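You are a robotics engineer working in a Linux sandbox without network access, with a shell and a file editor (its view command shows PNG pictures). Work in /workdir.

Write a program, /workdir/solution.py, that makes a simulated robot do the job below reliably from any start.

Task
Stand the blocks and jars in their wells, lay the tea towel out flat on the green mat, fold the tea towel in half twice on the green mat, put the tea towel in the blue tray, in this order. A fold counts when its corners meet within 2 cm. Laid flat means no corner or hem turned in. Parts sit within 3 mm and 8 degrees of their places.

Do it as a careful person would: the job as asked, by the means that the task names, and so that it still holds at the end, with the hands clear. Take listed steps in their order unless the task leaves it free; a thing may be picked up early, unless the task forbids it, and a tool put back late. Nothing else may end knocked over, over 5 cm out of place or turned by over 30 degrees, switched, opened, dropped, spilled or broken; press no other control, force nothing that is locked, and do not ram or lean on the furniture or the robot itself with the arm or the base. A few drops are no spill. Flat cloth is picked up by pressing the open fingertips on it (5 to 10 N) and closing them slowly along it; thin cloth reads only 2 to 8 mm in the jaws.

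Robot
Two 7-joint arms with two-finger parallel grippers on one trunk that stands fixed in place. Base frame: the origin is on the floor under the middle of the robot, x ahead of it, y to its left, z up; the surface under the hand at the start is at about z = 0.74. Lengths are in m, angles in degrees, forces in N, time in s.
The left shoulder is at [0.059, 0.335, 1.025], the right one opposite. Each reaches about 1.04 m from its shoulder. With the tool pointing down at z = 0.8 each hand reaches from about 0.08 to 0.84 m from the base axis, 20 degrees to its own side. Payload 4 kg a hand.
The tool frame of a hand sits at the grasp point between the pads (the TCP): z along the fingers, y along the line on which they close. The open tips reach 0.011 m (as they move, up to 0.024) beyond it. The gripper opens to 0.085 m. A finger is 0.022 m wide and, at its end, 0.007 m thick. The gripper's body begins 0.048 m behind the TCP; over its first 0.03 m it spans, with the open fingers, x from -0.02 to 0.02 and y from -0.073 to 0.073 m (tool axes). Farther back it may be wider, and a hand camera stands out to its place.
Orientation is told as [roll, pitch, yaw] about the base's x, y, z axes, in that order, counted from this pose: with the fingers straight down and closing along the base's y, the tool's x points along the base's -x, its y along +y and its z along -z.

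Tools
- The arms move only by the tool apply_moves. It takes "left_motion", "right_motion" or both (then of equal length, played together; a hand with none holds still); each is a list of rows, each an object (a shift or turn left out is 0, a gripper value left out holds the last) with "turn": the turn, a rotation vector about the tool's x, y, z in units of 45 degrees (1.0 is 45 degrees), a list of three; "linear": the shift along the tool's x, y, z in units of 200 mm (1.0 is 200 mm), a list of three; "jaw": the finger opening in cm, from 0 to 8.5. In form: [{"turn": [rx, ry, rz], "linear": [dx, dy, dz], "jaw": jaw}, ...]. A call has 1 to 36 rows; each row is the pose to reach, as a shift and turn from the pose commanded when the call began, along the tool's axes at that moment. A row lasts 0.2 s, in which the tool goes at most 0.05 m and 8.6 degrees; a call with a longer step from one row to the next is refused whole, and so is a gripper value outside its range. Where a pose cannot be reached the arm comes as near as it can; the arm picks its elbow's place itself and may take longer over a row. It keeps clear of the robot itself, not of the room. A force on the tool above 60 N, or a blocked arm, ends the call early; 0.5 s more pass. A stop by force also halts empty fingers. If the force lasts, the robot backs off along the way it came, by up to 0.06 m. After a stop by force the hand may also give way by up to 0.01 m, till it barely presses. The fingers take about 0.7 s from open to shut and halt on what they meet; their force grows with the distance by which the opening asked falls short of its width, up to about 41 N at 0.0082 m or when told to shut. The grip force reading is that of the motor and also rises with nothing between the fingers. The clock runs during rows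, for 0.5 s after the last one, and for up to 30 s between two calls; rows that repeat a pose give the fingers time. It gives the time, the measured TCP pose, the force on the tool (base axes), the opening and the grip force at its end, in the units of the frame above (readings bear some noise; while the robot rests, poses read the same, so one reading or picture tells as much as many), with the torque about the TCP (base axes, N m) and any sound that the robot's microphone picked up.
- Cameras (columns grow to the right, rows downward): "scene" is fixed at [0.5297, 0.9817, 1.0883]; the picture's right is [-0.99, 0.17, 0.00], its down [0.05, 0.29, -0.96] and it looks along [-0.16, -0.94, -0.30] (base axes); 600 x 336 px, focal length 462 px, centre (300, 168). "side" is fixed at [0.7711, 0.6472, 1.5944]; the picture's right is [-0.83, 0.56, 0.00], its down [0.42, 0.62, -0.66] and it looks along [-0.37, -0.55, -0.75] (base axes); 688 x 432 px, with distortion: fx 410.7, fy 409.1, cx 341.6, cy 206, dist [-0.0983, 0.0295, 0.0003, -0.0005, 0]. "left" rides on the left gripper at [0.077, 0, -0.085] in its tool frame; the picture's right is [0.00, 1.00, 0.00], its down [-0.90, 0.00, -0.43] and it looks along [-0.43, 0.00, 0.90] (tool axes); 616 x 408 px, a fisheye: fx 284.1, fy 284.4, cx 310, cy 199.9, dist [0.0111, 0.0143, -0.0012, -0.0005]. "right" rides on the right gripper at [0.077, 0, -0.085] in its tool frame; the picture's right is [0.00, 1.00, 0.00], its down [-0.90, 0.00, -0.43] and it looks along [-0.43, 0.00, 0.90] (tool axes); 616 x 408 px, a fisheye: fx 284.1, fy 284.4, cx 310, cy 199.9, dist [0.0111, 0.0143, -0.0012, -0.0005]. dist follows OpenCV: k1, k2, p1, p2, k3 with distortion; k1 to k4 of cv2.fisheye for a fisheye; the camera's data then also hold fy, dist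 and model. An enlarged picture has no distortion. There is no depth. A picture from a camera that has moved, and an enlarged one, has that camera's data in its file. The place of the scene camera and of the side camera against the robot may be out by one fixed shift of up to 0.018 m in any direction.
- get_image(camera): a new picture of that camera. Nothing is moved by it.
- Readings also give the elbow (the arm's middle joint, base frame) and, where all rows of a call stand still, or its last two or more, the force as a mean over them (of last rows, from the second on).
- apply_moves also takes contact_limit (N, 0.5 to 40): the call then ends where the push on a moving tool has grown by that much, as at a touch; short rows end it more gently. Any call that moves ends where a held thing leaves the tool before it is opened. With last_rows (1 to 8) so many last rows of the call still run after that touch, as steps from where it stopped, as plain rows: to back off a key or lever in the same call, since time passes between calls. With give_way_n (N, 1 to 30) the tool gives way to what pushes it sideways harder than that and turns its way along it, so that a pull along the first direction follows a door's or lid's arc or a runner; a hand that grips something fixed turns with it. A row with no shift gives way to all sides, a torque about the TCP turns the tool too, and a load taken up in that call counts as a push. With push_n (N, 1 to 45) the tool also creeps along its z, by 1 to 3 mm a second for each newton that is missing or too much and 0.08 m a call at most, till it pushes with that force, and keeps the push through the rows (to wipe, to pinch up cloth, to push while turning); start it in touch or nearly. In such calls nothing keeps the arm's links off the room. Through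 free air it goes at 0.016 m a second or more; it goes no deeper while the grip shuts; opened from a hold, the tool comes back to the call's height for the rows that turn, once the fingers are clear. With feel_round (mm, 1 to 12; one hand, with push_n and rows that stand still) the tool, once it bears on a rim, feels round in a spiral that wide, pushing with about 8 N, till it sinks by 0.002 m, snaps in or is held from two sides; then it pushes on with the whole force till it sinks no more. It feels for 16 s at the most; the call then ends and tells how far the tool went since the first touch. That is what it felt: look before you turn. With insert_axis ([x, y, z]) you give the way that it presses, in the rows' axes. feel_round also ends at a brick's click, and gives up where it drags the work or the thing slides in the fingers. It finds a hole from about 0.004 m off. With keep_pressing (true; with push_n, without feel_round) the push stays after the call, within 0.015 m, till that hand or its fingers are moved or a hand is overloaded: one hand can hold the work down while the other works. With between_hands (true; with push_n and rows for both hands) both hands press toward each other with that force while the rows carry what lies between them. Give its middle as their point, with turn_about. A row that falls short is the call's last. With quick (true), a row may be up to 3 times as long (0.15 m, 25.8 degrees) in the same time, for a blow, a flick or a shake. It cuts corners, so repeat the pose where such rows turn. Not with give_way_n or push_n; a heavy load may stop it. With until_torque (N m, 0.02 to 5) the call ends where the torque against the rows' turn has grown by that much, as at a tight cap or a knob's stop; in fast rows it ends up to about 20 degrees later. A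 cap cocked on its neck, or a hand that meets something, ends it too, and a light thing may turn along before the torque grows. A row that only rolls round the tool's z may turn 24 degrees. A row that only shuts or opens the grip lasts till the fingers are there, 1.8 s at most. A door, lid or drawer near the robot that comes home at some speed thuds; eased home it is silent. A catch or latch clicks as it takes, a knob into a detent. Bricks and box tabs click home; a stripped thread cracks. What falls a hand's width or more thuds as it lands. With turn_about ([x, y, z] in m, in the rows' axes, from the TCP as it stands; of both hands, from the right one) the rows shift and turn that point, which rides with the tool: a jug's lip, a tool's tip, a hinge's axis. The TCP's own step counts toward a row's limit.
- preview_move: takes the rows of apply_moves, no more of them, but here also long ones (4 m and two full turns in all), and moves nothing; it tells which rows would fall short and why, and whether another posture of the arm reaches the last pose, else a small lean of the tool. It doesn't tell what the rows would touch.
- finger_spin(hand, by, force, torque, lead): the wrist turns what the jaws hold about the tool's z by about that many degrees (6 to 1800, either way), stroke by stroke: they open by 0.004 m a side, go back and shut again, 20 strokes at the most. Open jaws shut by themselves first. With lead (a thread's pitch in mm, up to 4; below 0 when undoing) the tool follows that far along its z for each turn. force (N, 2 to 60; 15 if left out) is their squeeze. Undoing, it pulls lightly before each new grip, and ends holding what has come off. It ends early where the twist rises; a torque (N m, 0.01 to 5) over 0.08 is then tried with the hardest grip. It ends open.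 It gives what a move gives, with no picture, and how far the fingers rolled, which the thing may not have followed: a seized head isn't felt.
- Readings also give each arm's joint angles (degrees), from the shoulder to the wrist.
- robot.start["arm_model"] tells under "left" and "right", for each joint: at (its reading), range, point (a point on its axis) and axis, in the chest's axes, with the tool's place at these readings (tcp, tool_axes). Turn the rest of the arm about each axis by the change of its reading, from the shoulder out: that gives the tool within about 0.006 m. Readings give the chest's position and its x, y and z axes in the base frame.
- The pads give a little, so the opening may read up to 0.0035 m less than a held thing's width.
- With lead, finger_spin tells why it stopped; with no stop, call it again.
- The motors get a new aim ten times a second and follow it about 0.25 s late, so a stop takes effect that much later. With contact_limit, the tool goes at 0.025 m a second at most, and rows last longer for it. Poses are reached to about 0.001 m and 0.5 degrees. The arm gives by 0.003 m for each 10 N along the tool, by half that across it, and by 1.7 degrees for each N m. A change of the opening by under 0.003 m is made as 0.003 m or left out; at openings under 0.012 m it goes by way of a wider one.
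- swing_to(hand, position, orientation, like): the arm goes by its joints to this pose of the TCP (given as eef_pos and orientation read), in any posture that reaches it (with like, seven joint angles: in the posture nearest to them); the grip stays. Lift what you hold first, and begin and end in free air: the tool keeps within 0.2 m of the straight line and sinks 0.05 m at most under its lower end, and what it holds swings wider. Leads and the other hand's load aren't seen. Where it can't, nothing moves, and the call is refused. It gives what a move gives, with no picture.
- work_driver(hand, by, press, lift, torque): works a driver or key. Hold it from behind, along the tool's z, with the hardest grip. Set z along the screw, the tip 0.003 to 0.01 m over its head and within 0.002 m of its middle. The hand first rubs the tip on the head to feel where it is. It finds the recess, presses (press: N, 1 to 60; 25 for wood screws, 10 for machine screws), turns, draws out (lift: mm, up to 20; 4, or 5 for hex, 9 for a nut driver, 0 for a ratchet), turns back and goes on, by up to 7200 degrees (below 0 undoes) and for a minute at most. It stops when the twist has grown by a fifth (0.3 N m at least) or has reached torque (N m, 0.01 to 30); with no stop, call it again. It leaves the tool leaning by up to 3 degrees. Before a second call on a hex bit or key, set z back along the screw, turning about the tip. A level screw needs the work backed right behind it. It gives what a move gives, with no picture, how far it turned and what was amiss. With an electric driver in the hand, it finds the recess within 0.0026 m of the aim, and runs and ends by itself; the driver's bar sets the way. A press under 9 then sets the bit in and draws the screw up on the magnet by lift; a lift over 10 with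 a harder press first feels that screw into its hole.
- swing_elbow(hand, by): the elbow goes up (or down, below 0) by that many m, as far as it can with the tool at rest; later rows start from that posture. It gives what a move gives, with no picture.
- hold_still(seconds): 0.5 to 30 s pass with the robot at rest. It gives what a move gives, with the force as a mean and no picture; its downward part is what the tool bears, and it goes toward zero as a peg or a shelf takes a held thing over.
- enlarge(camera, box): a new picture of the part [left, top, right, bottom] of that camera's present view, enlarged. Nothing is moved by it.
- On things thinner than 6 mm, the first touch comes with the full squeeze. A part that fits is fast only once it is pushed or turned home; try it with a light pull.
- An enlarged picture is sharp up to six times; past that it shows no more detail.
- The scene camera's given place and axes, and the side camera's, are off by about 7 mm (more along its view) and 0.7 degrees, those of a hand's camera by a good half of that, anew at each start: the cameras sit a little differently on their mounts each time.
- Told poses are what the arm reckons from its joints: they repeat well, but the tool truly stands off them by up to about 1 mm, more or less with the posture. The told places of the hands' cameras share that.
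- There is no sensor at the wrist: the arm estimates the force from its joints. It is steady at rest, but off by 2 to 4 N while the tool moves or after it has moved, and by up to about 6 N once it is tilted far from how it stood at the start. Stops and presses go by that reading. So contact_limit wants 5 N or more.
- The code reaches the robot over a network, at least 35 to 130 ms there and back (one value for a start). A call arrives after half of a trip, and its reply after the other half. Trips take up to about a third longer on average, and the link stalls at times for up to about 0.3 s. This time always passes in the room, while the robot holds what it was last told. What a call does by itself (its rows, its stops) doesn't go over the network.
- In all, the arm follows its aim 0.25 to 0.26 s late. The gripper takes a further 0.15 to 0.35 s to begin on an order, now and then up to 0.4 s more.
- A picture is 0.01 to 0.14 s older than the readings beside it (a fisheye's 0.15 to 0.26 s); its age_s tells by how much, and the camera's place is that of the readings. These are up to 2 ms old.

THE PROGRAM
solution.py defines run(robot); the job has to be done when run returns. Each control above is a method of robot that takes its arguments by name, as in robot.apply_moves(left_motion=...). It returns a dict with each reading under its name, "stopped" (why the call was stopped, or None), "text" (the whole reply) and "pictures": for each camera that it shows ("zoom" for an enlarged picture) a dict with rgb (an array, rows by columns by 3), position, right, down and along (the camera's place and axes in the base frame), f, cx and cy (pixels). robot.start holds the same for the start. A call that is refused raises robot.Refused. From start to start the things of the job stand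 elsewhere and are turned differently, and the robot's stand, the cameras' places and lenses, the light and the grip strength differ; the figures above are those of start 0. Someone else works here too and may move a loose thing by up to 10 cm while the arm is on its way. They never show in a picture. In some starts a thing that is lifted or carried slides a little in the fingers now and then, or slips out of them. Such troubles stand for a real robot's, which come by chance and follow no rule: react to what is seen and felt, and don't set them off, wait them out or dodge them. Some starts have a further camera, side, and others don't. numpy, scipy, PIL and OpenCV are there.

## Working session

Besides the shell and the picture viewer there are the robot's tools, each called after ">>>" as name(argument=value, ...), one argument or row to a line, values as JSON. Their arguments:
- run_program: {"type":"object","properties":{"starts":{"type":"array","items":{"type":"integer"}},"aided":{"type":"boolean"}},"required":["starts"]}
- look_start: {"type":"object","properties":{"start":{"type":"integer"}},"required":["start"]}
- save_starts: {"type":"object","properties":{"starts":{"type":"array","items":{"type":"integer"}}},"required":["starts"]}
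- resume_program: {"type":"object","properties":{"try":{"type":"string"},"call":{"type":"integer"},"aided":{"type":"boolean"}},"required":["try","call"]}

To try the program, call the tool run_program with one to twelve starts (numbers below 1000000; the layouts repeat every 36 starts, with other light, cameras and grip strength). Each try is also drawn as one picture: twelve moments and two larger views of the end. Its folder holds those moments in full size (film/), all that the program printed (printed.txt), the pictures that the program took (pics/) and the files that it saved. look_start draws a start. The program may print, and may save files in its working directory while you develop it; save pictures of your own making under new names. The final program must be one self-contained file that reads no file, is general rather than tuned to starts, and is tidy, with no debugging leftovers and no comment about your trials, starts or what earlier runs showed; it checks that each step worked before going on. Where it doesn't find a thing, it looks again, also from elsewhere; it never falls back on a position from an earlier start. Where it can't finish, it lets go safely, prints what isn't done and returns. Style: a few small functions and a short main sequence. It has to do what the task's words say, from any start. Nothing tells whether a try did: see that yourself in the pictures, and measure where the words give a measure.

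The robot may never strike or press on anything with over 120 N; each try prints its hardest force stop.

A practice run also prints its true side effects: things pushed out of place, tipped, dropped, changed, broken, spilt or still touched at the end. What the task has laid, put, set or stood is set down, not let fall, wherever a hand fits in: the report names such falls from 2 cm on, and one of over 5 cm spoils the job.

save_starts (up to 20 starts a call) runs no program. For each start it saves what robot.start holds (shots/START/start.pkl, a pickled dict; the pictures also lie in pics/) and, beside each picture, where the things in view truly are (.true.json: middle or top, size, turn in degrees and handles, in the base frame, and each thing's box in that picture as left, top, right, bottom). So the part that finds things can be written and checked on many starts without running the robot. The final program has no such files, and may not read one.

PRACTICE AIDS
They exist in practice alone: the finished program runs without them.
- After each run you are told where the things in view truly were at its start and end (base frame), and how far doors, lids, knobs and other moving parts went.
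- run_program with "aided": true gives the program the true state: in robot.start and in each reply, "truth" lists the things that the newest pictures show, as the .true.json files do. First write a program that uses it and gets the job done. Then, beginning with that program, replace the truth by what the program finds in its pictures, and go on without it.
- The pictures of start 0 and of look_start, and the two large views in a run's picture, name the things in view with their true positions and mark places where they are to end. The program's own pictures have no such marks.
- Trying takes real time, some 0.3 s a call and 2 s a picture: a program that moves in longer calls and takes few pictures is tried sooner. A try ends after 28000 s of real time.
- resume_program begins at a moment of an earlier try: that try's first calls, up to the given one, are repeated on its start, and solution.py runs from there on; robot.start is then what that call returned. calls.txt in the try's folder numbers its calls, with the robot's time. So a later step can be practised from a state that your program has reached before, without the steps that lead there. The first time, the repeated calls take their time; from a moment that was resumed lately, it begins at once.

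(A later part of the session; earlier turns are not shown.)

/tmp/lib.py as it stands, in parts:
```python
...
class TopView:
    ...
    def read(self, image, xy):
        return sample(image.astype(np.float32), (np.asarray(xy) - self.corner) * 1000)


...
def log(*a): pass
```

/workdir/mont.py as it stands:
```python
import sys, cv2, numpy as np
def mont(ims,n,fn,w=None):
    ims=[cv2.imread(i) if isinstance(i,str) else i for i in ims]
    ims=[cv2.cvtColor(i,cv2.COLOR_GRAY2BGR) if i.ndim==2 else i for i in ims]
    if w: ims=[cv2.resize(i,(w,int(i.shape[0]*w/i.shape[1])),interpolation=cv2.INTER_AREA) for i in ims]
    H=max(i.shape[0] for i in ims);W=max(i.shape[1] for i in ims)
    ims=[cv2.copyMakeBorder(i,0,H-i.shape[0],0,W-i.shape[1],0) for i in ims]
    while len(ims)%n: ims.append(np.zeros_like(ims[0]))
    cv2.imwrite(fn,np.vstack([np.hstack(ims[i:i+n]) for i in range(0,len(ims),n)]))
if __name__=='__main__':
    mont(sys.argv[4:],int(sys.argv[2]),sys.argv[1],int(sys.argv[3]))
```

```bash
cd /workdir && cat > /tmp/f5.py <<'EOF'
import re,glob,numpy as np
rows=[]
for d in sorted(glob.glob('runs/0[678][345]_*')):
    try: L=open(d+'/log.txt').read()
    except: continue
    for m in re.finditer(r'^SEE (\d+) area (\S+) tips (\[.*?\]) motifs 15 hems (\[\(.*?\)\])[^\n]*\nTOWEL (\[\[.*?\]\]) .*?\| 01 (\d+) 23 (\d+) 12 (\d+) 30 (\d+)',L,re.M):
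        h=eval(m.group(4)); t=sorted(eval(m.group(3)),reverse=True)+[-9]*4; f=max(h[0][0],h[1][0])
        if f<=12: rows.append((t[3],f,[int(x) for x in m.groups()[5:]],d[5:8]+'/'+d[-3:],m.group(1)))
rows.sort(); print(len(rows))
for r in rows:
    if r[0]<1.05: print(*r)
print([ (r[1],min(r[2][:2]),min(r[2][2:])) for r in rows if r[0]>=1.05 and (min(r[2][:2])<447 or min(r[2][2:])<309)])
EOF
python3 /tmp/f5.py; python3 mont.py v/m.png 4 430 runs/084_start250/t{078,105,152,177,204,225,273,284}.jpg
```

```text
119
-0.7 8 [452, 444, 310, 308] 084/257 81
-0.58 7 [452, 447, 312, 309] 084/257 97
-0.41 10 [451, 430, 311, 302] 083/218 212
-0.41 11 [457, 431, 313, 304] 083/218 226
-0.38 9 [451, 439, 314, 296] 084/254 157
-0.3 8 [456, 438, 317, 299] 084/254 171
-0.13 9 [451, 439, 314, 296] 084/254 155
0.0 7 [452, 444, 310, 308] 084/257 83
0.31 10 [447, 454, 316, 308] 065/168 342
0.53 10 [446, 455, 317, 312] 065/168 356
0.84 8 [455, 451, 299, 313] 073/210 293
0.86 11 [450, 437, 317, 300] 073/194 521
0.86 12 [435, 437, 305, 305] 073/184 438
0.92 9 [455, 439, 316, 304] 083/218 240
0.93 7 [455, 453, 315, 317] 084/257 120
0.94 9 [442, 450, 314, 305] 073/168 306
0.95 8 [454, 436, 310, 309] 073/184 452
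0.96 11 [449, 456, 316, 310] 073/183 293
0.97 6 [456, 452, 319, 315] 084/257 134
0.98 11 [448, 454, 314, 308] 073/183 279
0.99 7 [452, 453, 310, 315] 073/184 468
0.99 8 [454, 436, 310, 309] 073/184 454
1.0 9 [444, 452, 316, 312] 073/184 724
1.0 12 [445, 450, 315, 313] 083/247 203
1.01 8 [456, 449, 317, 303] 073/194 552
1.01 9 [454, 449, 312, 310] 073/146 407
1.03 11 [446, 446, 314, 312] 084/258 99
1.04 11 [445, 449, 307, 311] 065/146 311
[(9, 450, 303), (7, 444, 315), (8, 449, 308), (8, 449, 308), (9, 444, 308), (9, 446, 310), (10, 442, 310), (10, 447, 307), (11, 445, 312), (8, 446, 310), (9, 446, 310), (11, 445, 298), (8, 446, 312), (8, 445, 312), (9, 444, 313), (10, 450, 307), (10, 448, 305), (6, 446, 316), (7, 443, 311), (8, 449, 305), (8, 442, 308), (8, 447, 307), (9, 442, 311), (9, 449, 306), (9, 441, 303), (11, 450, 308), (12, 445, 313)]
```

View /workdir/v/m.png

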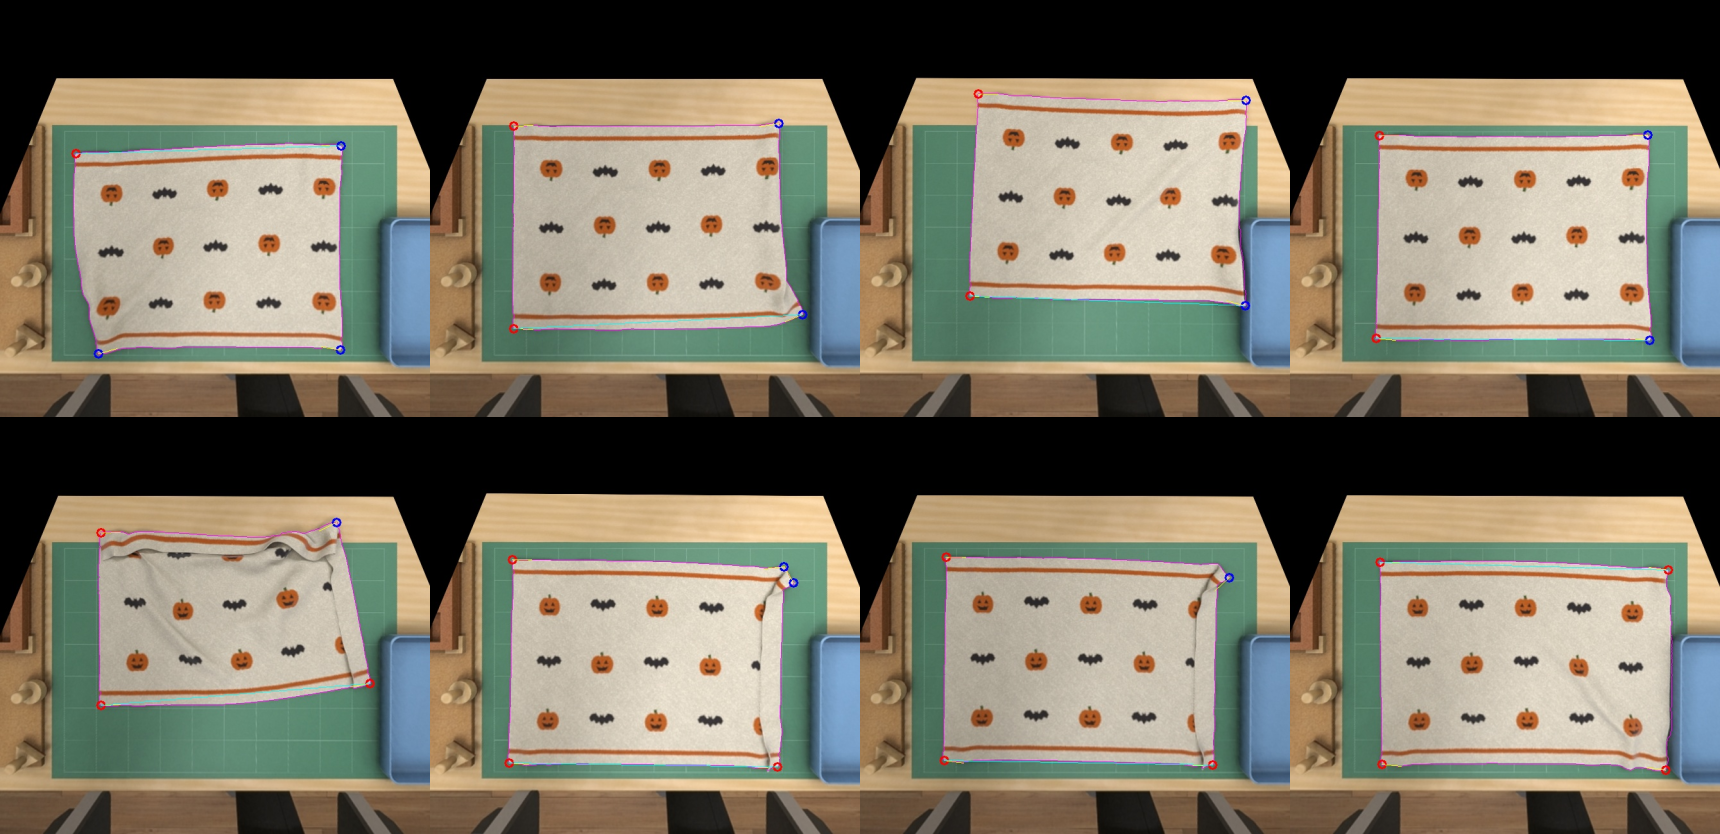

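```bash
cd /workdir && wc src/*.py && cat src/towel.py
```

```text
   247   1257  10745 src/core.py
    99    435   7161 src/dev.py
   107    595   6063 src/dev0.py
    14     27    721 src/e1.py
     6     26    595 src/e10.py
     8     19    347 src/e11.py
    30    124   2093 src/e12.py
    36    121   2582 src/e13.py
    12     25    616 src/e14.py
    42    103   2724 src/e15.py
     7     17    313 src/e16.py
    23     72   1388 src/e17.py
    28     70   1771 src/e2.py
    43    129   2554 src/e3.py
     8     31    432 src/e4.py
    17     59    783 src/e5.py
    10     28    474 src/e6.py
    14     61    834 src/e7.py
    32    102   2033 src/e8.py
    13     37    592 src/e9.py
    19     76    760 src/main.py
    32    125   2013 src/off.py
   291   1610  14853 src/parts.py
   332   2197  18376 src/seeing.py
   800   5014  43384 src/towel.py
   257   1360  12025 src/vision.py
    20     93   1518 src/x.py
   115    377   8366 src/xlib.py
  2662  14190 146116 total


# ---------------------------------------------------------------- seeing the towel

TOWEL_LONG, TOWEL_SHORT = 0.456, 0.316
ONCE_FOLDED, TWICE_FOLDED = (TOWEL_LONG / 2, TOWEL_SHORT), (TOWEL_LONG / 2, TOWEL_SHORT / 2)
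STRIPE_INSET = 0.019
TRAY_SIZE, TRAY_FLOOR, TRAY_TOP = np.array([0.215, 0.28]), 0.744, 0.77
PRINT_PITCH = np.array([0.0845, 0.088])


@dataclass
class Tip:
    """A point of the towel's outline. At a true corner `hem` runs along the striped hem and `side` down the other."""
    place: np.ndarray
    hem: np.ndarray
    side: np.ndarray
    likeness: float

    @property
    def is_corner(self):
        return self.likeness > 0.75


@dataclass
class Hem:
    """A long hem of the spread towel: its left and right ends, the spot where most cloth is missing, and how much."""
    ends: tuple
    worst: np.ndarray
    fault: float

    @property
    def middle(self):
        return (self.ends[0].place + self.ends[1].place) / 2

    @property
    def length(self):
        return np.linalg.norm(self.ends[0].place - self.ends[1].place)

    @property
    def outward(self):
        return -unit(self.ends[0].side + self.ends[1].side)


def cloth_colours(rgb, view):
    """Which of a view's colours are the towel's orange, and which its pale ground; glare on the table is paler too."""
    red, blue = tints(rgb)
    glare = rgb[..., 1] > 250 * view.gain[1]
    return (red > 0.75) & (blue < -0.1), (red > 0.22) & (blue > 0.06 * glare) & (rgb[..., 1] > 10)


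class Towel:
    """The towel as seen from above."""

    def __init__(self, view, mat, spot, z=TABLE_Z + 0.002):
        self.top = top = TopView(view, spot + 0.06 * mat.ahead, (0.68, 0.80), z)
        rgb, local = cv2.GaussianBlur(top.rgb, (0, 0), 0.8), mat.local(top.xy)
        on_table = top.clear & (local[..., 0] > -MAT_SIZE[0] / 2 - 0.02) & (local[..., 1] < MAT_SIZE[1] / 2 + 0.008)
        self.orange, pale = (colour & on_table for colour in cloth_colours(rgb, view))
        self.mask = ndimage.binary_fill_holes(largest(opened(~opened(~(pale | self.orange), 5), 5)))
        self.area = self.mask.sum() * 1e-6
        if self.area < 0.006:
            raise Trouble("the towel is not in view")
        self.orange &= self.mask
        self.dark = self.mask & (rgb[..., 1] < 0.5 * np.median(rgb[self.mask, 1]))
        self.rim = top.place(outline(self.mask))
        self.middle = top.xy[self.mask].mean(0)
        self.is_cut_off = ndimage.binary_dilation(self.mask, iterations=6)[~top.clear].any()
        self.motifs = self.find_motifs()
        self.tips = list(self.find_tips(22, 125))
        self.tips += [tip for tip in self.find_tips(50, 120)
                      if all(np.linalg.norm(tip.place - other.place) > 0.035 for other in self.tips)]
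        self.corners = [tip for tip in self.tips if tip.is_corner]

    def find_tips(self, arm, widest):
        """The points at which the outline, taken `arm` millimetres to either side, makes an angle under `widest`."""
        run = np.concatenate([[0], np.cumsum(np.linalg.norm(np.diff(self.rim, axis=0), axis=1))])
        rim = np.column_stack([np.interp(np.arange(0, run[-1], 0.001), run, self.rim[:, k]) for k in (0, 1)])
        rim = ndimage.gaussian_filter1d(rim, 1.0, axis=0, mode="wrap")
        on, back = (np.roll(rim, -steps, axis=0) - rim for steps in (arm, -arm))
        angle = np.degrees(np.arctan2(on[:, 1] * back[:, 0] - on[:, 0] * back[:, 1], (on * back).sum(1))) % 360
        for i in np.flatnonzero((angle == ndimage.minimum_filter1d(angle, 35, mode="wrap")) & (angle < widest)):
            sides = [unit(rim[(i + (arm + 8) * way) % len(rim)] - rim[(i + (arm - 16) * way) % len(rim)]) for way in (1, -1)]
            options = [Tip(rim[i], hem, side, self.corner_likeness(rim[i], hem, side))
                       for hem, side in (sides, sides[::-1])]
            yield max(options, key=lambda tip: tip.likeness)

    def corner_likeness(self, place, hem, side):
        """Near 1 for a right angle with the stripe along `hem`; more if the print is in its place, less if too near."""
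        def orange(along, inward):
            return self.top.read(self.orange, place + along[:, None, None] * hem + inward[:, None] * side)
        along = np.linspace(0.005, 0.035, 11)
        stripe = orange(along, STRIPE_INSET + np.linspace(-0.004, 0.004, 9)).max(1).mean()
        stray = orange(along, np.array([0.006, 0.033])).mean()
        pumpkin = orange(np.linspace(0.05, 0.075, 6), np.linspace(0.06, 0.085, 6)).mean()
        too_near = orange(np.linspace(0.004, 0.026, 6), np.linspace(0.055, 0.085, 6)).mean()
        return stripe - stray - 2 * max(abs(hem @ side) - 0.25, 0) + 0.3 * min(pumpkin, 0.5) - min(3 * too_near, 0.5)

    def find_motifs(self):
        """The middles of the printed pumpkins and bats."""
        labels, _ = ndimage.label(ndimage.binary_fill_holes(self.orange | self.dark))
        spots = [self.top.xy[box][labels[box] == i + 1] for i, box in enumerate(ndimage.find_objects(labels))]
        return np.array([spot.mean(0) for spot in spots if len(spot) > 120 and np.ptp(spot, axis=0).max() < 0.05
                         and np.linalg.eigvalsh(np.cov(spot.T))[0] > 0.0026 ** 2]).reshape(-1, 2)

    def frame(self):
        """The middle of the smallest rectangle round the towel and the direction of its side nearest to y."""
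        middle, _, angle = cv2.minAreaRect(np.float32(self.rim * 1000))
        return np.array(middle) / 1000, direction(wrap(angle, 90) + 90)

    def nearest(self, point):
        """The point of the outline that is nearest to the given one."""
        return self.rim[np.argmin(np.linalg.norm(self.rim - point, axis=1))]

    def covers(self, point):
        return self.top.read(self.mask, point[None])[0] > 0.5

    def edge(self, start, way):
        """Where the cloth ends, going from a point on it."""
        line = start + np.arange(0, 0.5, 0.0005)[:, None] * way
        return line[np.argmax(self.top.read(self.mask, line) < 0.5)]

    def stripe_along(self, corner, end):
        """The share of the way from a corner to the other end of its hem on which the stripe shows."""
        inward = left_of(unit(end - corner.place))
        inward *= np.sign(inward @ corner.side)
        band = np.linspace(corner.place, end, 40)[:, None] + np.linspace(-0.02, 0.05, 36)[:, None] * inward
        return self.top.read(self.orange, band).max(1).mean()

    def long_hem(self, tips):
        """The two ends of a striped hem that lies on top, one of them a true corner; None if there is none."""
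        found = []
        for corner, tip in product(tips, repeat=2):
            length, way = np.linalg.norm(tip.place - corner.place), unit(tip.place - corner.place)
            if corner.is_corner and 0.34 < length < TOWEL_LONG + 0.03 and way @ corner.hem > 0.88:
                inward = left_of(way) * np.sign(left_of(way) @ corner.side)
                if not (tip.is_corner and tip.hem @ way < -0.8 and tip.side @ inward > 0):
                    tip = Tip(tip.place, -way, inward, 0.0)
                stripe = self.stripe_along(corner, tip.place)
                if stripe > 0.75 and (tip.is_corner or length > 0.38):
                    found.append((stripe + 0.5 * tip.is_corner + 3 * min(length, 0.45), corner, tip))
        return max(found, key=lambda entry: entry[0])[1:] if found else None

    def ear(self, held, outward):
        """On the towel laid double along its diagonal, the corner whose long hem runs on top to the held one."""
        tips = [tip for tip in self.tips if 0.3 < np.linalg.norm(held - tip.place) < 0.48 and (tip.place - held) @ outward > 0.06
                and tip.likeness > 0.5 and tip.hem @ unit(held - tip.place) > 0.8
                and self.stripe_along(tip, tip.place + 0.75 * (held - tip.place)) > 0.7]
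        return max(tips, key=lambda tip: tip.likeness, default=None)

    def is_folded_to(self, size, slack):
        """Whether the outline is a full rectangle of about that size, so that no layer sticks out or is turned in."""
        box = cv2.minAreaRect(np.float32(self.rim * 1000))
        excess = np.sort(box[1]) / 1000 - np.sort(size)
        gaps = [np.linalg.norm(self.nearest(corner) - corner) for corner in cv2.boxPoints(box) / 1000]
        log('shape', excess * 1000, np.array(gaps).round(3) * 1000, self.area / np.prod(size))
        return np.abs(excess).max() < slack + 0.004 and max(gaps) < slack and (size == ONCE_FOLDED or self.corner_gap() < slack)

    def corner_gap(self):
        """On the twice folded towel, how far the top layer's corner, found by its print, lies back from the outline's."""
        line = self.frame()[1]
        if not len(self.motifs):
            return np.inf
        outward, pumpkin = left_of(line), self.motifs[np.argmax(self.motifs @ (line + left_of(line) / 2))]
        scan = pumpkin + 0.04 * line + np.arange(0, 0.09, 0.001)[:, None] * outward
        stripe = scan[np.argmax(self.top.read(self.orange, scan) > 0.5)] + 0.002 * outward
        own = np.array([pumpkin @ line + TOWEL_LONG / 2 - 2 * PRINT_PITCH[0], stripe @ outward + STRIPE_INSET])
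        rim = self.rim @ np.column_stack([line, outward])
        distances = np.linalg.norm(rim - own, axis=1)
        gap = rim[distances < max(0.03, distances.min() + 0.02)].max(0) - own
        log('gap', gap * 1000)
        return np.linalg.norm(gap)

    def place_motifs(self):
        """Where the motifs in view belong on the flat towel, lengthwise and across; None unless most show, in order."""
        bats = self.motifs[self.top.read(ndimage.maximum_filter(self.orange, 15), self.motifs) < 0.5]
        if len(self.motifs) < 9 or not len(bats) or self.area < 0.72 * TOWEL_LONG * TOWEL_SHORT:
            return None
        middle, line = self.frame()
        offsets = self.motifs - min(bats, key=lambda bat: np.linalg.norm(bat - middle))
        cells = np.round(offsets @ np.column_stack([line, -left_of(line)]) / PRINT_PITCH)
        own, seen = pdist(cells * PRINT_PITCH), pdist(self.motifs)
        in_order = (np.abs(cells) <= (2, 1)).all() and own.min() > 0 and np.abs(seen - own)[own < 0.1].max() < 0.02
        return cells * PRINT_PITCH if in_order else None

    def shear(self):
        """Above 0 if the spread towel's print is drawn out toward the far left corner, below 0 if toward the far right."""
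        fit = np.linalg.lstsq(np.insert(self.place_motifs(), 2, 1, axis=1), self.motifs)[0]
        return unit(fit[0]) @ unit(fit[1])

    def spread_hems(self):
        """The near and the far hem, judged by where the print says they should be."""
        own = self.place_motifs()
        return [] if own is None else [self.hem_by_print(own, self.motifs, row) for row in (-1, 1)]

    def hem_by_print(self, own, seen, row):
        def edge_point(spot):
            """Where a spot of the towel's edge should lie, going by the motifs near it, and the towel's axes there."""
            weights = np.exp(-np.linalg.norm(own - spot, axis=1, keepdims=True) / 0.06)
            fit = np.linalg.lstsq(weights * np.insert(own - spot, 2, 1, axis=1), weights * seen)[0]
            nearest = np.argmin(np.linalg.norm(own - spot, axis=1))
            axes = np.array([unit(fit[0]), unit(fit[1])])
            return seen[nearest] + (spot - own[nearest]) @ axes, axes

        def missing(point):
            return 0.0 if self.covers(point) else np.linalg.norm(self.nearest(point) - point)

        half = np.array([TOWEL_LONG, row * TOWEL_SHORT]) / 2
        spots = [half * (share, 1) for share in np.linspace(-1, 1, 11)] + [half * (end, share) for end in (1, -1) for share in (0, 0.5)]
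        ends = []
        for end in (1, -1):
            corner, axes = edge_point(half * (end, 1))
            inward = -end * axes[0], -row * axes[1]
            ends.append(Tip(self.nearest(corner - 0.02 * sum(inward)), *inward, 1.0))
        worst = max((edge_point(spot)[0] for spot in spots), key=missing)
        return Hem(tuple(ends), worst, missing(worst))


def is_tray_blue(rgb):
    red, blue = tints(rgb)
    return (blue > 0.27) & (red < 0.25) & (rgb[..., 2] > 50)


def tray_in(view, spot):
    """The tray, if the view shows its far rim from end to end."""
    top = TopView(view, spot, (0.7, 0.7), TRAY_TOP)
    points = top.xy[largest(opened(is_tray_blue(cv2.GaussianBlur(top.rgb, (0, 0), 1.0)), 5))]
    if len(points) < 3000:
        return None
    square = Frame(np.zeros(2), wrap(cv2.minAreaRect(np.float32(points) * 1000)[2], 90))
    ahead, left = square.local(points).T
    tray = Frame(square.place(ahead.max() - TRAY_SIZE[0] / 2, (left.min() + left.max()) / 2), square.turn)
    log('TRAY', tray.middle, tray.turn, np.ptp(ahead), np.ptp(left))
    return tray if abs(np.ptp(left) - TRAY_SIZE[1]) < 0.02 else None


def tray_shift(view, tray):
    """How far the tray has moved, from a view in which cloth and fingers hide much of it."""
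    top = TopView(view, tray.middle, (0.56, 0.56), TRAY_TOP)
    rgb, shifts = cv2.GaussianBlur(top.rgb, (0, 0), 1.0), top.xy - tray.middle
    bare = (tints(rgb)[1] < 0.1) & ~np.any(cloth_colours(rgb, view), axis=0)
    evidence = top.clear * (np.float32(is_tray_blue(rgb)) - bare)
    covered = cv2.filter2D(evidence, -1, np.float32((np.abs(tray.local(top.xy)) < TRAY_SIZE / 2).all(2)), borderType=cv2.BORDER_CONSTANT)
    shift = shifts.reshape(-1, 2)[np.argmax(covered - 25000 * np.linalg.norm(shifts, axis=2))]
    dbg_tray(top, evidence, tray, shift)
    return shift


# ---------------------------------------------------------------- handling the towel

TOUCH_Z = 0.762
PINCH, DEEP_PINCH = 0.048, 0.056
EDGE_INSET, EDGE_GAP = 0.018, 0.005
LAYINGS = ("pull", "lay", "relay", "turn")
OPENING = (0.15, 0.3, 0.55, 0.8, 1, 1)
ARC = ((0.155, 0.09), (0.11, 0.11), (0.065, 0.095), (0.022, 0.052), (0.009, 0.035), (0, 0.015))


@dataclass
class Pinch:
    """Fingers set down `width` apart about `middle`; while they close along `way` the hand shifts and tilts."""
    middle: np.ndarray
    way: np.ndarray
    yaw: float = -180.0
    shift: np.ndarray = field(default_factory=lambda: np.zeros(2))
< truncated lines 296-569 >
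...(at(SIDE[hand] * self.mat.left * shift, 0), jaw=PINCH * share)
                               for share, shift in wipe] for hand in HANDS}, push_n=4)
        self.rise(0.06)

    def lay_by_hem(self, left, right, turn_over=False):
        """Lifts the towel by a long hem and lays it anew. Turning it over leaves that hem loosely folded back."""
        self.pinch({"left": corner_pinch(left), "right": corner_pinch(right)})
        outward = self.mat.ahead * np.sign(left_of(left.place - right.place) @ (left.side + right.side))
        self.lay_out(-outward if turn_over else outward)
        if turn_over:
            self.release()
        else:
            self.smooth_corners()

    def wipe(self, towel, hem):
        """Sweeps open what is turned in at a hem's worst spot."""
        edge = towel.nearest(hem.worst)
        outward = unit(hem.worst - edge)
        along = left_of(outward)
        hand = "left" if self.bed.local(hem.worst)[1] > 0 else "right"
        park(self.arms, OTHER[hand])
        self.wiped = edge + 0.005 * outward
        start = edge - (min(hem.fault, 0.042) + 0.024) * outward + 0.015 * (unit(towel.middle - edge) @ along) * along
        self.sweep({hand: stroke(start, outward, -180, 1)}, 6)

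    def shifts_for(self, hem):
        """How both ends of a hem have to go, sideways and outward, to lie taut in their places on the mat."""
        way = self.mat.ahead * np.sign(hem.outward @ self.mat.ahead)
        goal = self.bed.middle + way * max(TOWEL_SHORT / 2 - 0.003, *((tip.place - self.bed.middle) @ way + 0.003 for tip in hem.ends))
        return [goal + SIDE[hand] * self.mat.left * (TOWEL_LONG / 2 + 0.003) - tip.place for hand, tip in zip(HANDS, hem.ends)]

    def slide(self, hem):
        """Presses on both ends of a hem and draws it taut and to its place; the rest of the towel follows."""
        self.touch_down({hand: Pinch(tip.place + 0.034 * tip.hem + 0.014 * tip.side, tip.hem, width=0.04)
                         for hand, tip in zip(HANDS, hem.ends)})
        shifts = self.shifts_for(hem)
        rows = min(2 + int(max(map(np.linalg.norm, shifts)) / 0.006), 30)
        self.arms.play({hand: [self.arms.pose(hand).moved(at(shift * share, 0)) for share in (0, 0, *np.linspace(0, 1, rows))]
                        for hand, shift in zip(HANDS, shifts)}, push_n=5)
        self.rise(0.06)

    def is_on_bed(self, hem):
        return hem.length > TOWEL_LONG - 0.01 and all(
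            (np.abs(self.mat.local(tip.place)) < MAT_SIZE / 2 - 0.002).all() and abs(self.bed.local(tip.place)[1]) < TOWEL_LONG / 2 + 0.014
            for tip in hem.ends)

    def can_lay_by(self, ends):
        return bool(ends) and self.can_reach(dict(zip(HANDS, map(corner_pinch, ends))))

    def next_step(self, towel, done):
        """Names what the towel needs next to lie flat on the mat, with the action for it; None if it lies so."""
        hems = sorted(towel.spread_hems(), key=lambda hem: hem.fault)
        fault = hems[1].fault if hems else np.inf
        laid = next((step for step in reversed(done) if step in LAYINGS), None)
        slides, wipes, misses = (count_since(done, LAYINGS, step) for step in ("slide", "wipe", "miss"))
        mishaps, lays = count_since(done, ("slide", *LAYINGS), "mishap"), count_since(done, ["pull"], *LAYINGS)
        if fault < (0.009 if slides < 3 else 0.012) and len(towel.motifs) == 15 and all(map(self.is_on_bed, hems)):
            # Sheared this way, the lower layer of the first fold juts out by about what it loses round the second.
            log('shear', towel.shear() * 456)
            if towel.shear() < 0.004 or done.count("turn") > 2 or mishaps:
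                return None
            return "turn", lambda: self.lay_by_hem(*hems[0].ends, turn_over=True)
        if hems and laid == "turn":
            hem = min(hems, key=lambda hem: hem.outward @ self.led)
            if 0.013 < hem.fault < 0.065 and misses < 2 and wipes < 6 and not mishaps:
                return "wipe", lambda: self.wipe(towel, hem)
            if self.can_lay_by(hem.ends) and mishaps < 2:
                return "relay", lambda: self.lay_by_hem(*hem.ends)
        may_slide = slides + mishaps - wipes < (5 if fault < 0.012 else 2 if fault < 0.03 and not misses else 0)
        if laid == "relay" and 0.012 < fault < 0.065 and not may_slide and misses < 1 + bool(wipes) and wipes < 6 and not mishaps:
            return "wipe", lambda: self.wipe(towel, hems[1])
        if may_slide:
            return "slide", lambda: self.slide(max(hems, key=lambda hem: hem.fault + max(map(np.linalg.norm, self.shifts_for(hem)))))
        tips = [tip for tip in towel.tips if self.mat.local(tip.place)[0] > -0.202]
        ends = hems[0].ends if hems and hems[0].fault < 0.02 else towel.long_hem(tips) or ()
        ends = sorted(ends, key=lambda tip: -tip.place @ self.mat.left)
        if self.can_lay_by(ends) and towel.area > 0.06 and lays < 7 and mishaps < 2:
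            return "turn" if misses else "relay" if hems else "lay", lambda: self.lay_by_hem(*ends, turn_over=bool(misses))
        holds = self.holds_on(towel, tips)
        return "pull", lambda: self.pull_out(*holds[mishaps // 2 % len(holds)])

    def flatten(self):
        done, towel = [], self.survey()
        while step := self.next_step(towel, done):
            if len(done) >= VAR['steps']:
                raise Trouble("the towel does not lie flat")
            name, action = step
            try:
                action()
            except Trouble as trouble:
                print(f"Trying again: {trouble}.")
                log('TROUBLE', trouble)
                name = "mishap"
                self.put_down()
            towel = self.survey()
            done.append("miss" if name == "wipe" and not towel.covers(self.wiped) else name)
            log('==', done[-1])
        return towel

    def put_down(self):
        """After a mishap, lowers onto the mat whatever cloth the hands still hold, and lets go."""
        poses = {hand: self.arms.pose(hand) for hand in HANDS if 0.0009 < self.arms.width(hand) < 0.015}
        for hand in HANDS:
            if hand not in poses:
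                self.arms.set_jaws({hand: 0.035})
                park(self.arms, hand)
        middle = np.mean([pose.pos for pose in poses.values()] or [np.zeros(3)], axis=0)
        if middle[2] > TOUCH_Z + 0.03:
            path = at(self.bed.place(-0.04), max(middle[2], 0.95)), at(self.bed.place(0.08), TOUCH_Z + 0.015)
            self.arms.move({hand: [reachable(hand, Pose(point + at(pose.pos - middle, 0), pose.yaw)) for point in path]
                            for hand, pose in poses.items()}, step=0.025)
        if poses:
            self.release(poses)

    def check_fold(self, size):
        towel = self.survey()
        dbg_rel(self, 'checked')
        if not towel.is_folded_to(size, 0.024 if size == ONCE_FOLDED else 0.03):
            raise Trouble("the corners of a fold do not meet")
        return towel

    def fold_across(self, towel):
        """Pinches both long hems at their middles, lifts the towel so that it hangs double and lays it down."""
        middle, lengthwise = towel.frame()
        column = towel.motifs[np.argsort(np.abs((towel.motifs - middle) @ lengthwise))[:3]]
        near, centre, far = column[np.argsort(column @ self.mat.ahead)]
        way, across, pinches = -self.mat.left, unit(far - near), {}
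        # On a far mat both hands lean alike, which keeps the near one clear of the far one's arm.
        lean = across * np.degrees(np.arcsin(max(middle[0] - 0.46, 0) / HAND_LENGTH))
        for hand, motif in (("left", far), ("right", near)):
            outward = unit(motif - centre)
            # A leaning fingertip touches with its rear corner, which belongs close to the hem.
            inset = 0.015 - np.clip(0.002 * lean @ outward, 0, 0.008)
            pinches[hand] = Pinch(towel.edge(motif, outward) - inset * outward - VAR['bias'] * way, left_of(across), width=VAR['w1'], lean=lean)
        self.pinch(pinches, 10)
        dbg_1(self, 'pinched')
        self.rise(0.26)
        dbg_1(self, 'hang')
        crease = max(-TOWEL_LONG / 4 - self.mat.middle[1], 0.02 - MAT_SIZE[1] / 2, self.tray_edge + 0.045)
        self.drape(self.mat.place(np.clip(0.48 - self.mat.middle[0], -0.01, 0.02), crease), way, self.mat.ahead, 0.222, 0.32,
                   lean=lean, lead=0.08)
        dbg_1(self, 'laid')
        self.release()
        return self.check_fold(ONCE_FOLDED)

    def shift(self, by):
        self.arms.go({hand: reachable(hand, self.arms.pose(hand).moved(by)) for hand in HANDS}, step=0.012)

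    def is_left_behind(self, hand, outward):
        """Whether cloth still lies on the mat where the fingers have just peeled an edge up."""
        below = self.arms.pose(hand).pos[:2]
        spots = [at(below + out * outward + SIDE[hand] * aside * self.mat.left, TABLE_Z)
                 for out, aside in product(np.linspace(0.038, 0.056, 7), np.linspace(-0.026, 0.004, 11))]
        view = self.eyes[hand].picture(spots[0], 20)
        pixels = view.project(np.array(spots))
        colours = sample(cv2.GaussianBlur(view.rgb, (0, 0), 1.5), pixels[sample(view.clear, pixels) > 0.5])
        dbg_spots(self, view, pixels)
        log('behind', hand, len(colours), np.any(cloth_colours(colours, view), axis=0).sum(), self.arms.width(hand))
        return np.any(cloth_colours(colours, view), axis=0).sum() > 0.3 * max(len(colours), 10)

    def lay_edge(self, outward):
        """Lets the gathered edge spring open, pins it with one finger of each hand and sweeps the other over it."""
        poses = {hand: self.arms.pose(hand) for hand in HANDS}
        dbg_x(self, 'down')
        self.arms.play({hand: [pose.moved(at(outward * VAR['out'] * share, 0), jaw=0.08 * share) for share in OPENING]
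                        for hand, pose in poses.items()})
        dbg_x(self, 'open')
        self.rise(0.045)
        dbg_x(self, 'off')
        self.sweep({hand: stroke(pose.pos[:2] + 0.007 * outward, outward, pose.yaw, 4) for hand, pose in poses.items()}, 3.8)
        dbg_x(self, 'ironed')

    def lift_far_edge(self, towel):
        """Peels up both layers of the far edge, and tries again if one stays behind; gives the towel as it lay."""
        for _ in range(3):
            pinches = pinches_on_far_edge(towel)
            outward = -pinches["right"].way
            self.pinch(pinches, 13)
            dbg_x(self, 'pinched', 0.06)
            self.shift(at(-0.035 * outward, 0.05))
            if not any([self.is_left_behind(hand, outward) for hand in HANDS]):
                return towel
            dbg_x(self, 'missed')
            self.shift(at(0.04 * outward, -0.034))
            self.lay_edge(outward)
            towel = self.check_fold(ONCE_FOLDED)
        raise Trouble("the layers of the towel could not be picked up together")

    def fold_again(self, towel):
        """Takes the far edge of the once folded towel over in an arc and lays it on the near edge."""
        towel = self.lift_far_edge(towel)
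        (middle, line), paths = towel.frame(), {}
        near, far = (towel.edge(middle + end * 0.13 * left_of(line), line) for end in (1, -1))
        outward = unit(near - far)
        log('skew', heading(outward) - heading(left_of(line)))
        for hand in HANDS:
            pose = self.arms.pose(hand)
            # The upper layers creep toward the closed end when the towel is drawn along, so they start a little ahead.
            end = towel.edge(pose.pos[:2], outward) - (PINCH - VAR['over']) * outward + 0.003 * line
            lean = pose.lean - (pose.lean @ outward) * outward
            paths[hand] = [reachable(hand, Pose(at(end - back * outward, TOUCH_Z + height), pose.yaw, lean)) for back, height in ARC]
        self.arms.go(paths, step=0.015)
        self.check_hold(HANDS)
        self.lay_edge(outward)
        return self.check_fold(TWICE_FOLDED)

    def draw_toward_tray(self, stations, yaw):
        """Takes the right hand through stations along the tray, and follows the tray if that has been moved."""
        for _ in range(3):
            self.arms.go({"right": [reachable("right", Pose(at(self.tray.place(0, left), TOUCH_Z + height), yaw))
                                    for left, height in stations]}, step=0.012)
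            self.check_hold(["right"])
            shift = tray_shift(self.eyes["right"].picture(self.arms.pose("right").pos, 60), self.tray)
            if np.linalg.norm(shift) < 0.012:
                return
            self.tray, stations = Frame(self.tray.middle + shift, self.tray.turn), stations[-1:]

    def into_tray(self, towel):
        """Draws the folded towel by its closed end low over the rim into the tray; the corners trail untouched."""
        park(self.arms, "left")
        middle, line = towel.frame()
        self.pinch({"right": edge_pinch(towel.edge(middle + 0.012 * left_of(line), -line), line, -180, DEEP_PINCH)}, 15)
        dbg_x(self, 'T pinched')
        self.rise(0.05, ["right"])
        here = self.arms.pose("right")
        yaw = here.yaw + wrap(heading(self.tray.left) - heading(line))
        if START % 2:
            self.draw_toward_tray(((self.tray.local(here.pos[:2])[1] - 0.04, 0.075), (0.135, 0.075)), yaw)
            dbg_x(self, 'T rim')
            self.draw_toward_tray(((0.10, 0.055), (0.07, 0.025), (-0.08, 0.012)), yaw)
        else:
            self.draw_toward_tray(((self.tray.local(here.pos[:2])[1] - 0.04, 0.085), (0.135, 0.12)), yaw)
            dbg_x(self, 'T rim')
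            self.draw_toward_tray(((0.10, 0.14), (0.0, 0.14), (-0.05, 0.10), (-0.075, 0.045), (-0.08, 0.012)), yaw)
        dbg_x(self, 'T down')
        self.arms.play({"right": [self.arms.pose("right").moved(at(-0.004 * share ** 2 * self.tray.left, 0), jaw=0.066 * share)
                                  for share in OPENING]})
        self.rise(0.06, ["right"])
        dbg_x(self, 'T off')
        self.tray = self.find_tray()
        towel = self.look("right", self.tray.middle, TRAY_FLOOR + 0.008)
        if max(map(self.gap_to_tray, towel.rim)) > 0 or not towel.is_folded_to(TWICE_FOLDED, 0.025):
            raise Trouble("the towel does not lie folded in the tray")

    def finish(self):
        """Flattens, folds and puts away the towel, and begins again from flat if a later step goes wrong."""
        for attempts_left in range(VAR['tries'])[::-1]:
            try:
                towel = self.flatten()
                log('== FLAT')
                towel = self.fold_across(towel)
                log('== FOLD1')
                towel = self.fold_again(towel)
                log('== FOLD2')
                self.tray = self.find_tray()
                return self.into_tray(towel)
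            except Trouble as trouble:
                log('TROUBLE', trouble)
                self.put_down()
                if not attempts_left:
                    raise
                print(f"Trying again: {trouble}.")
```

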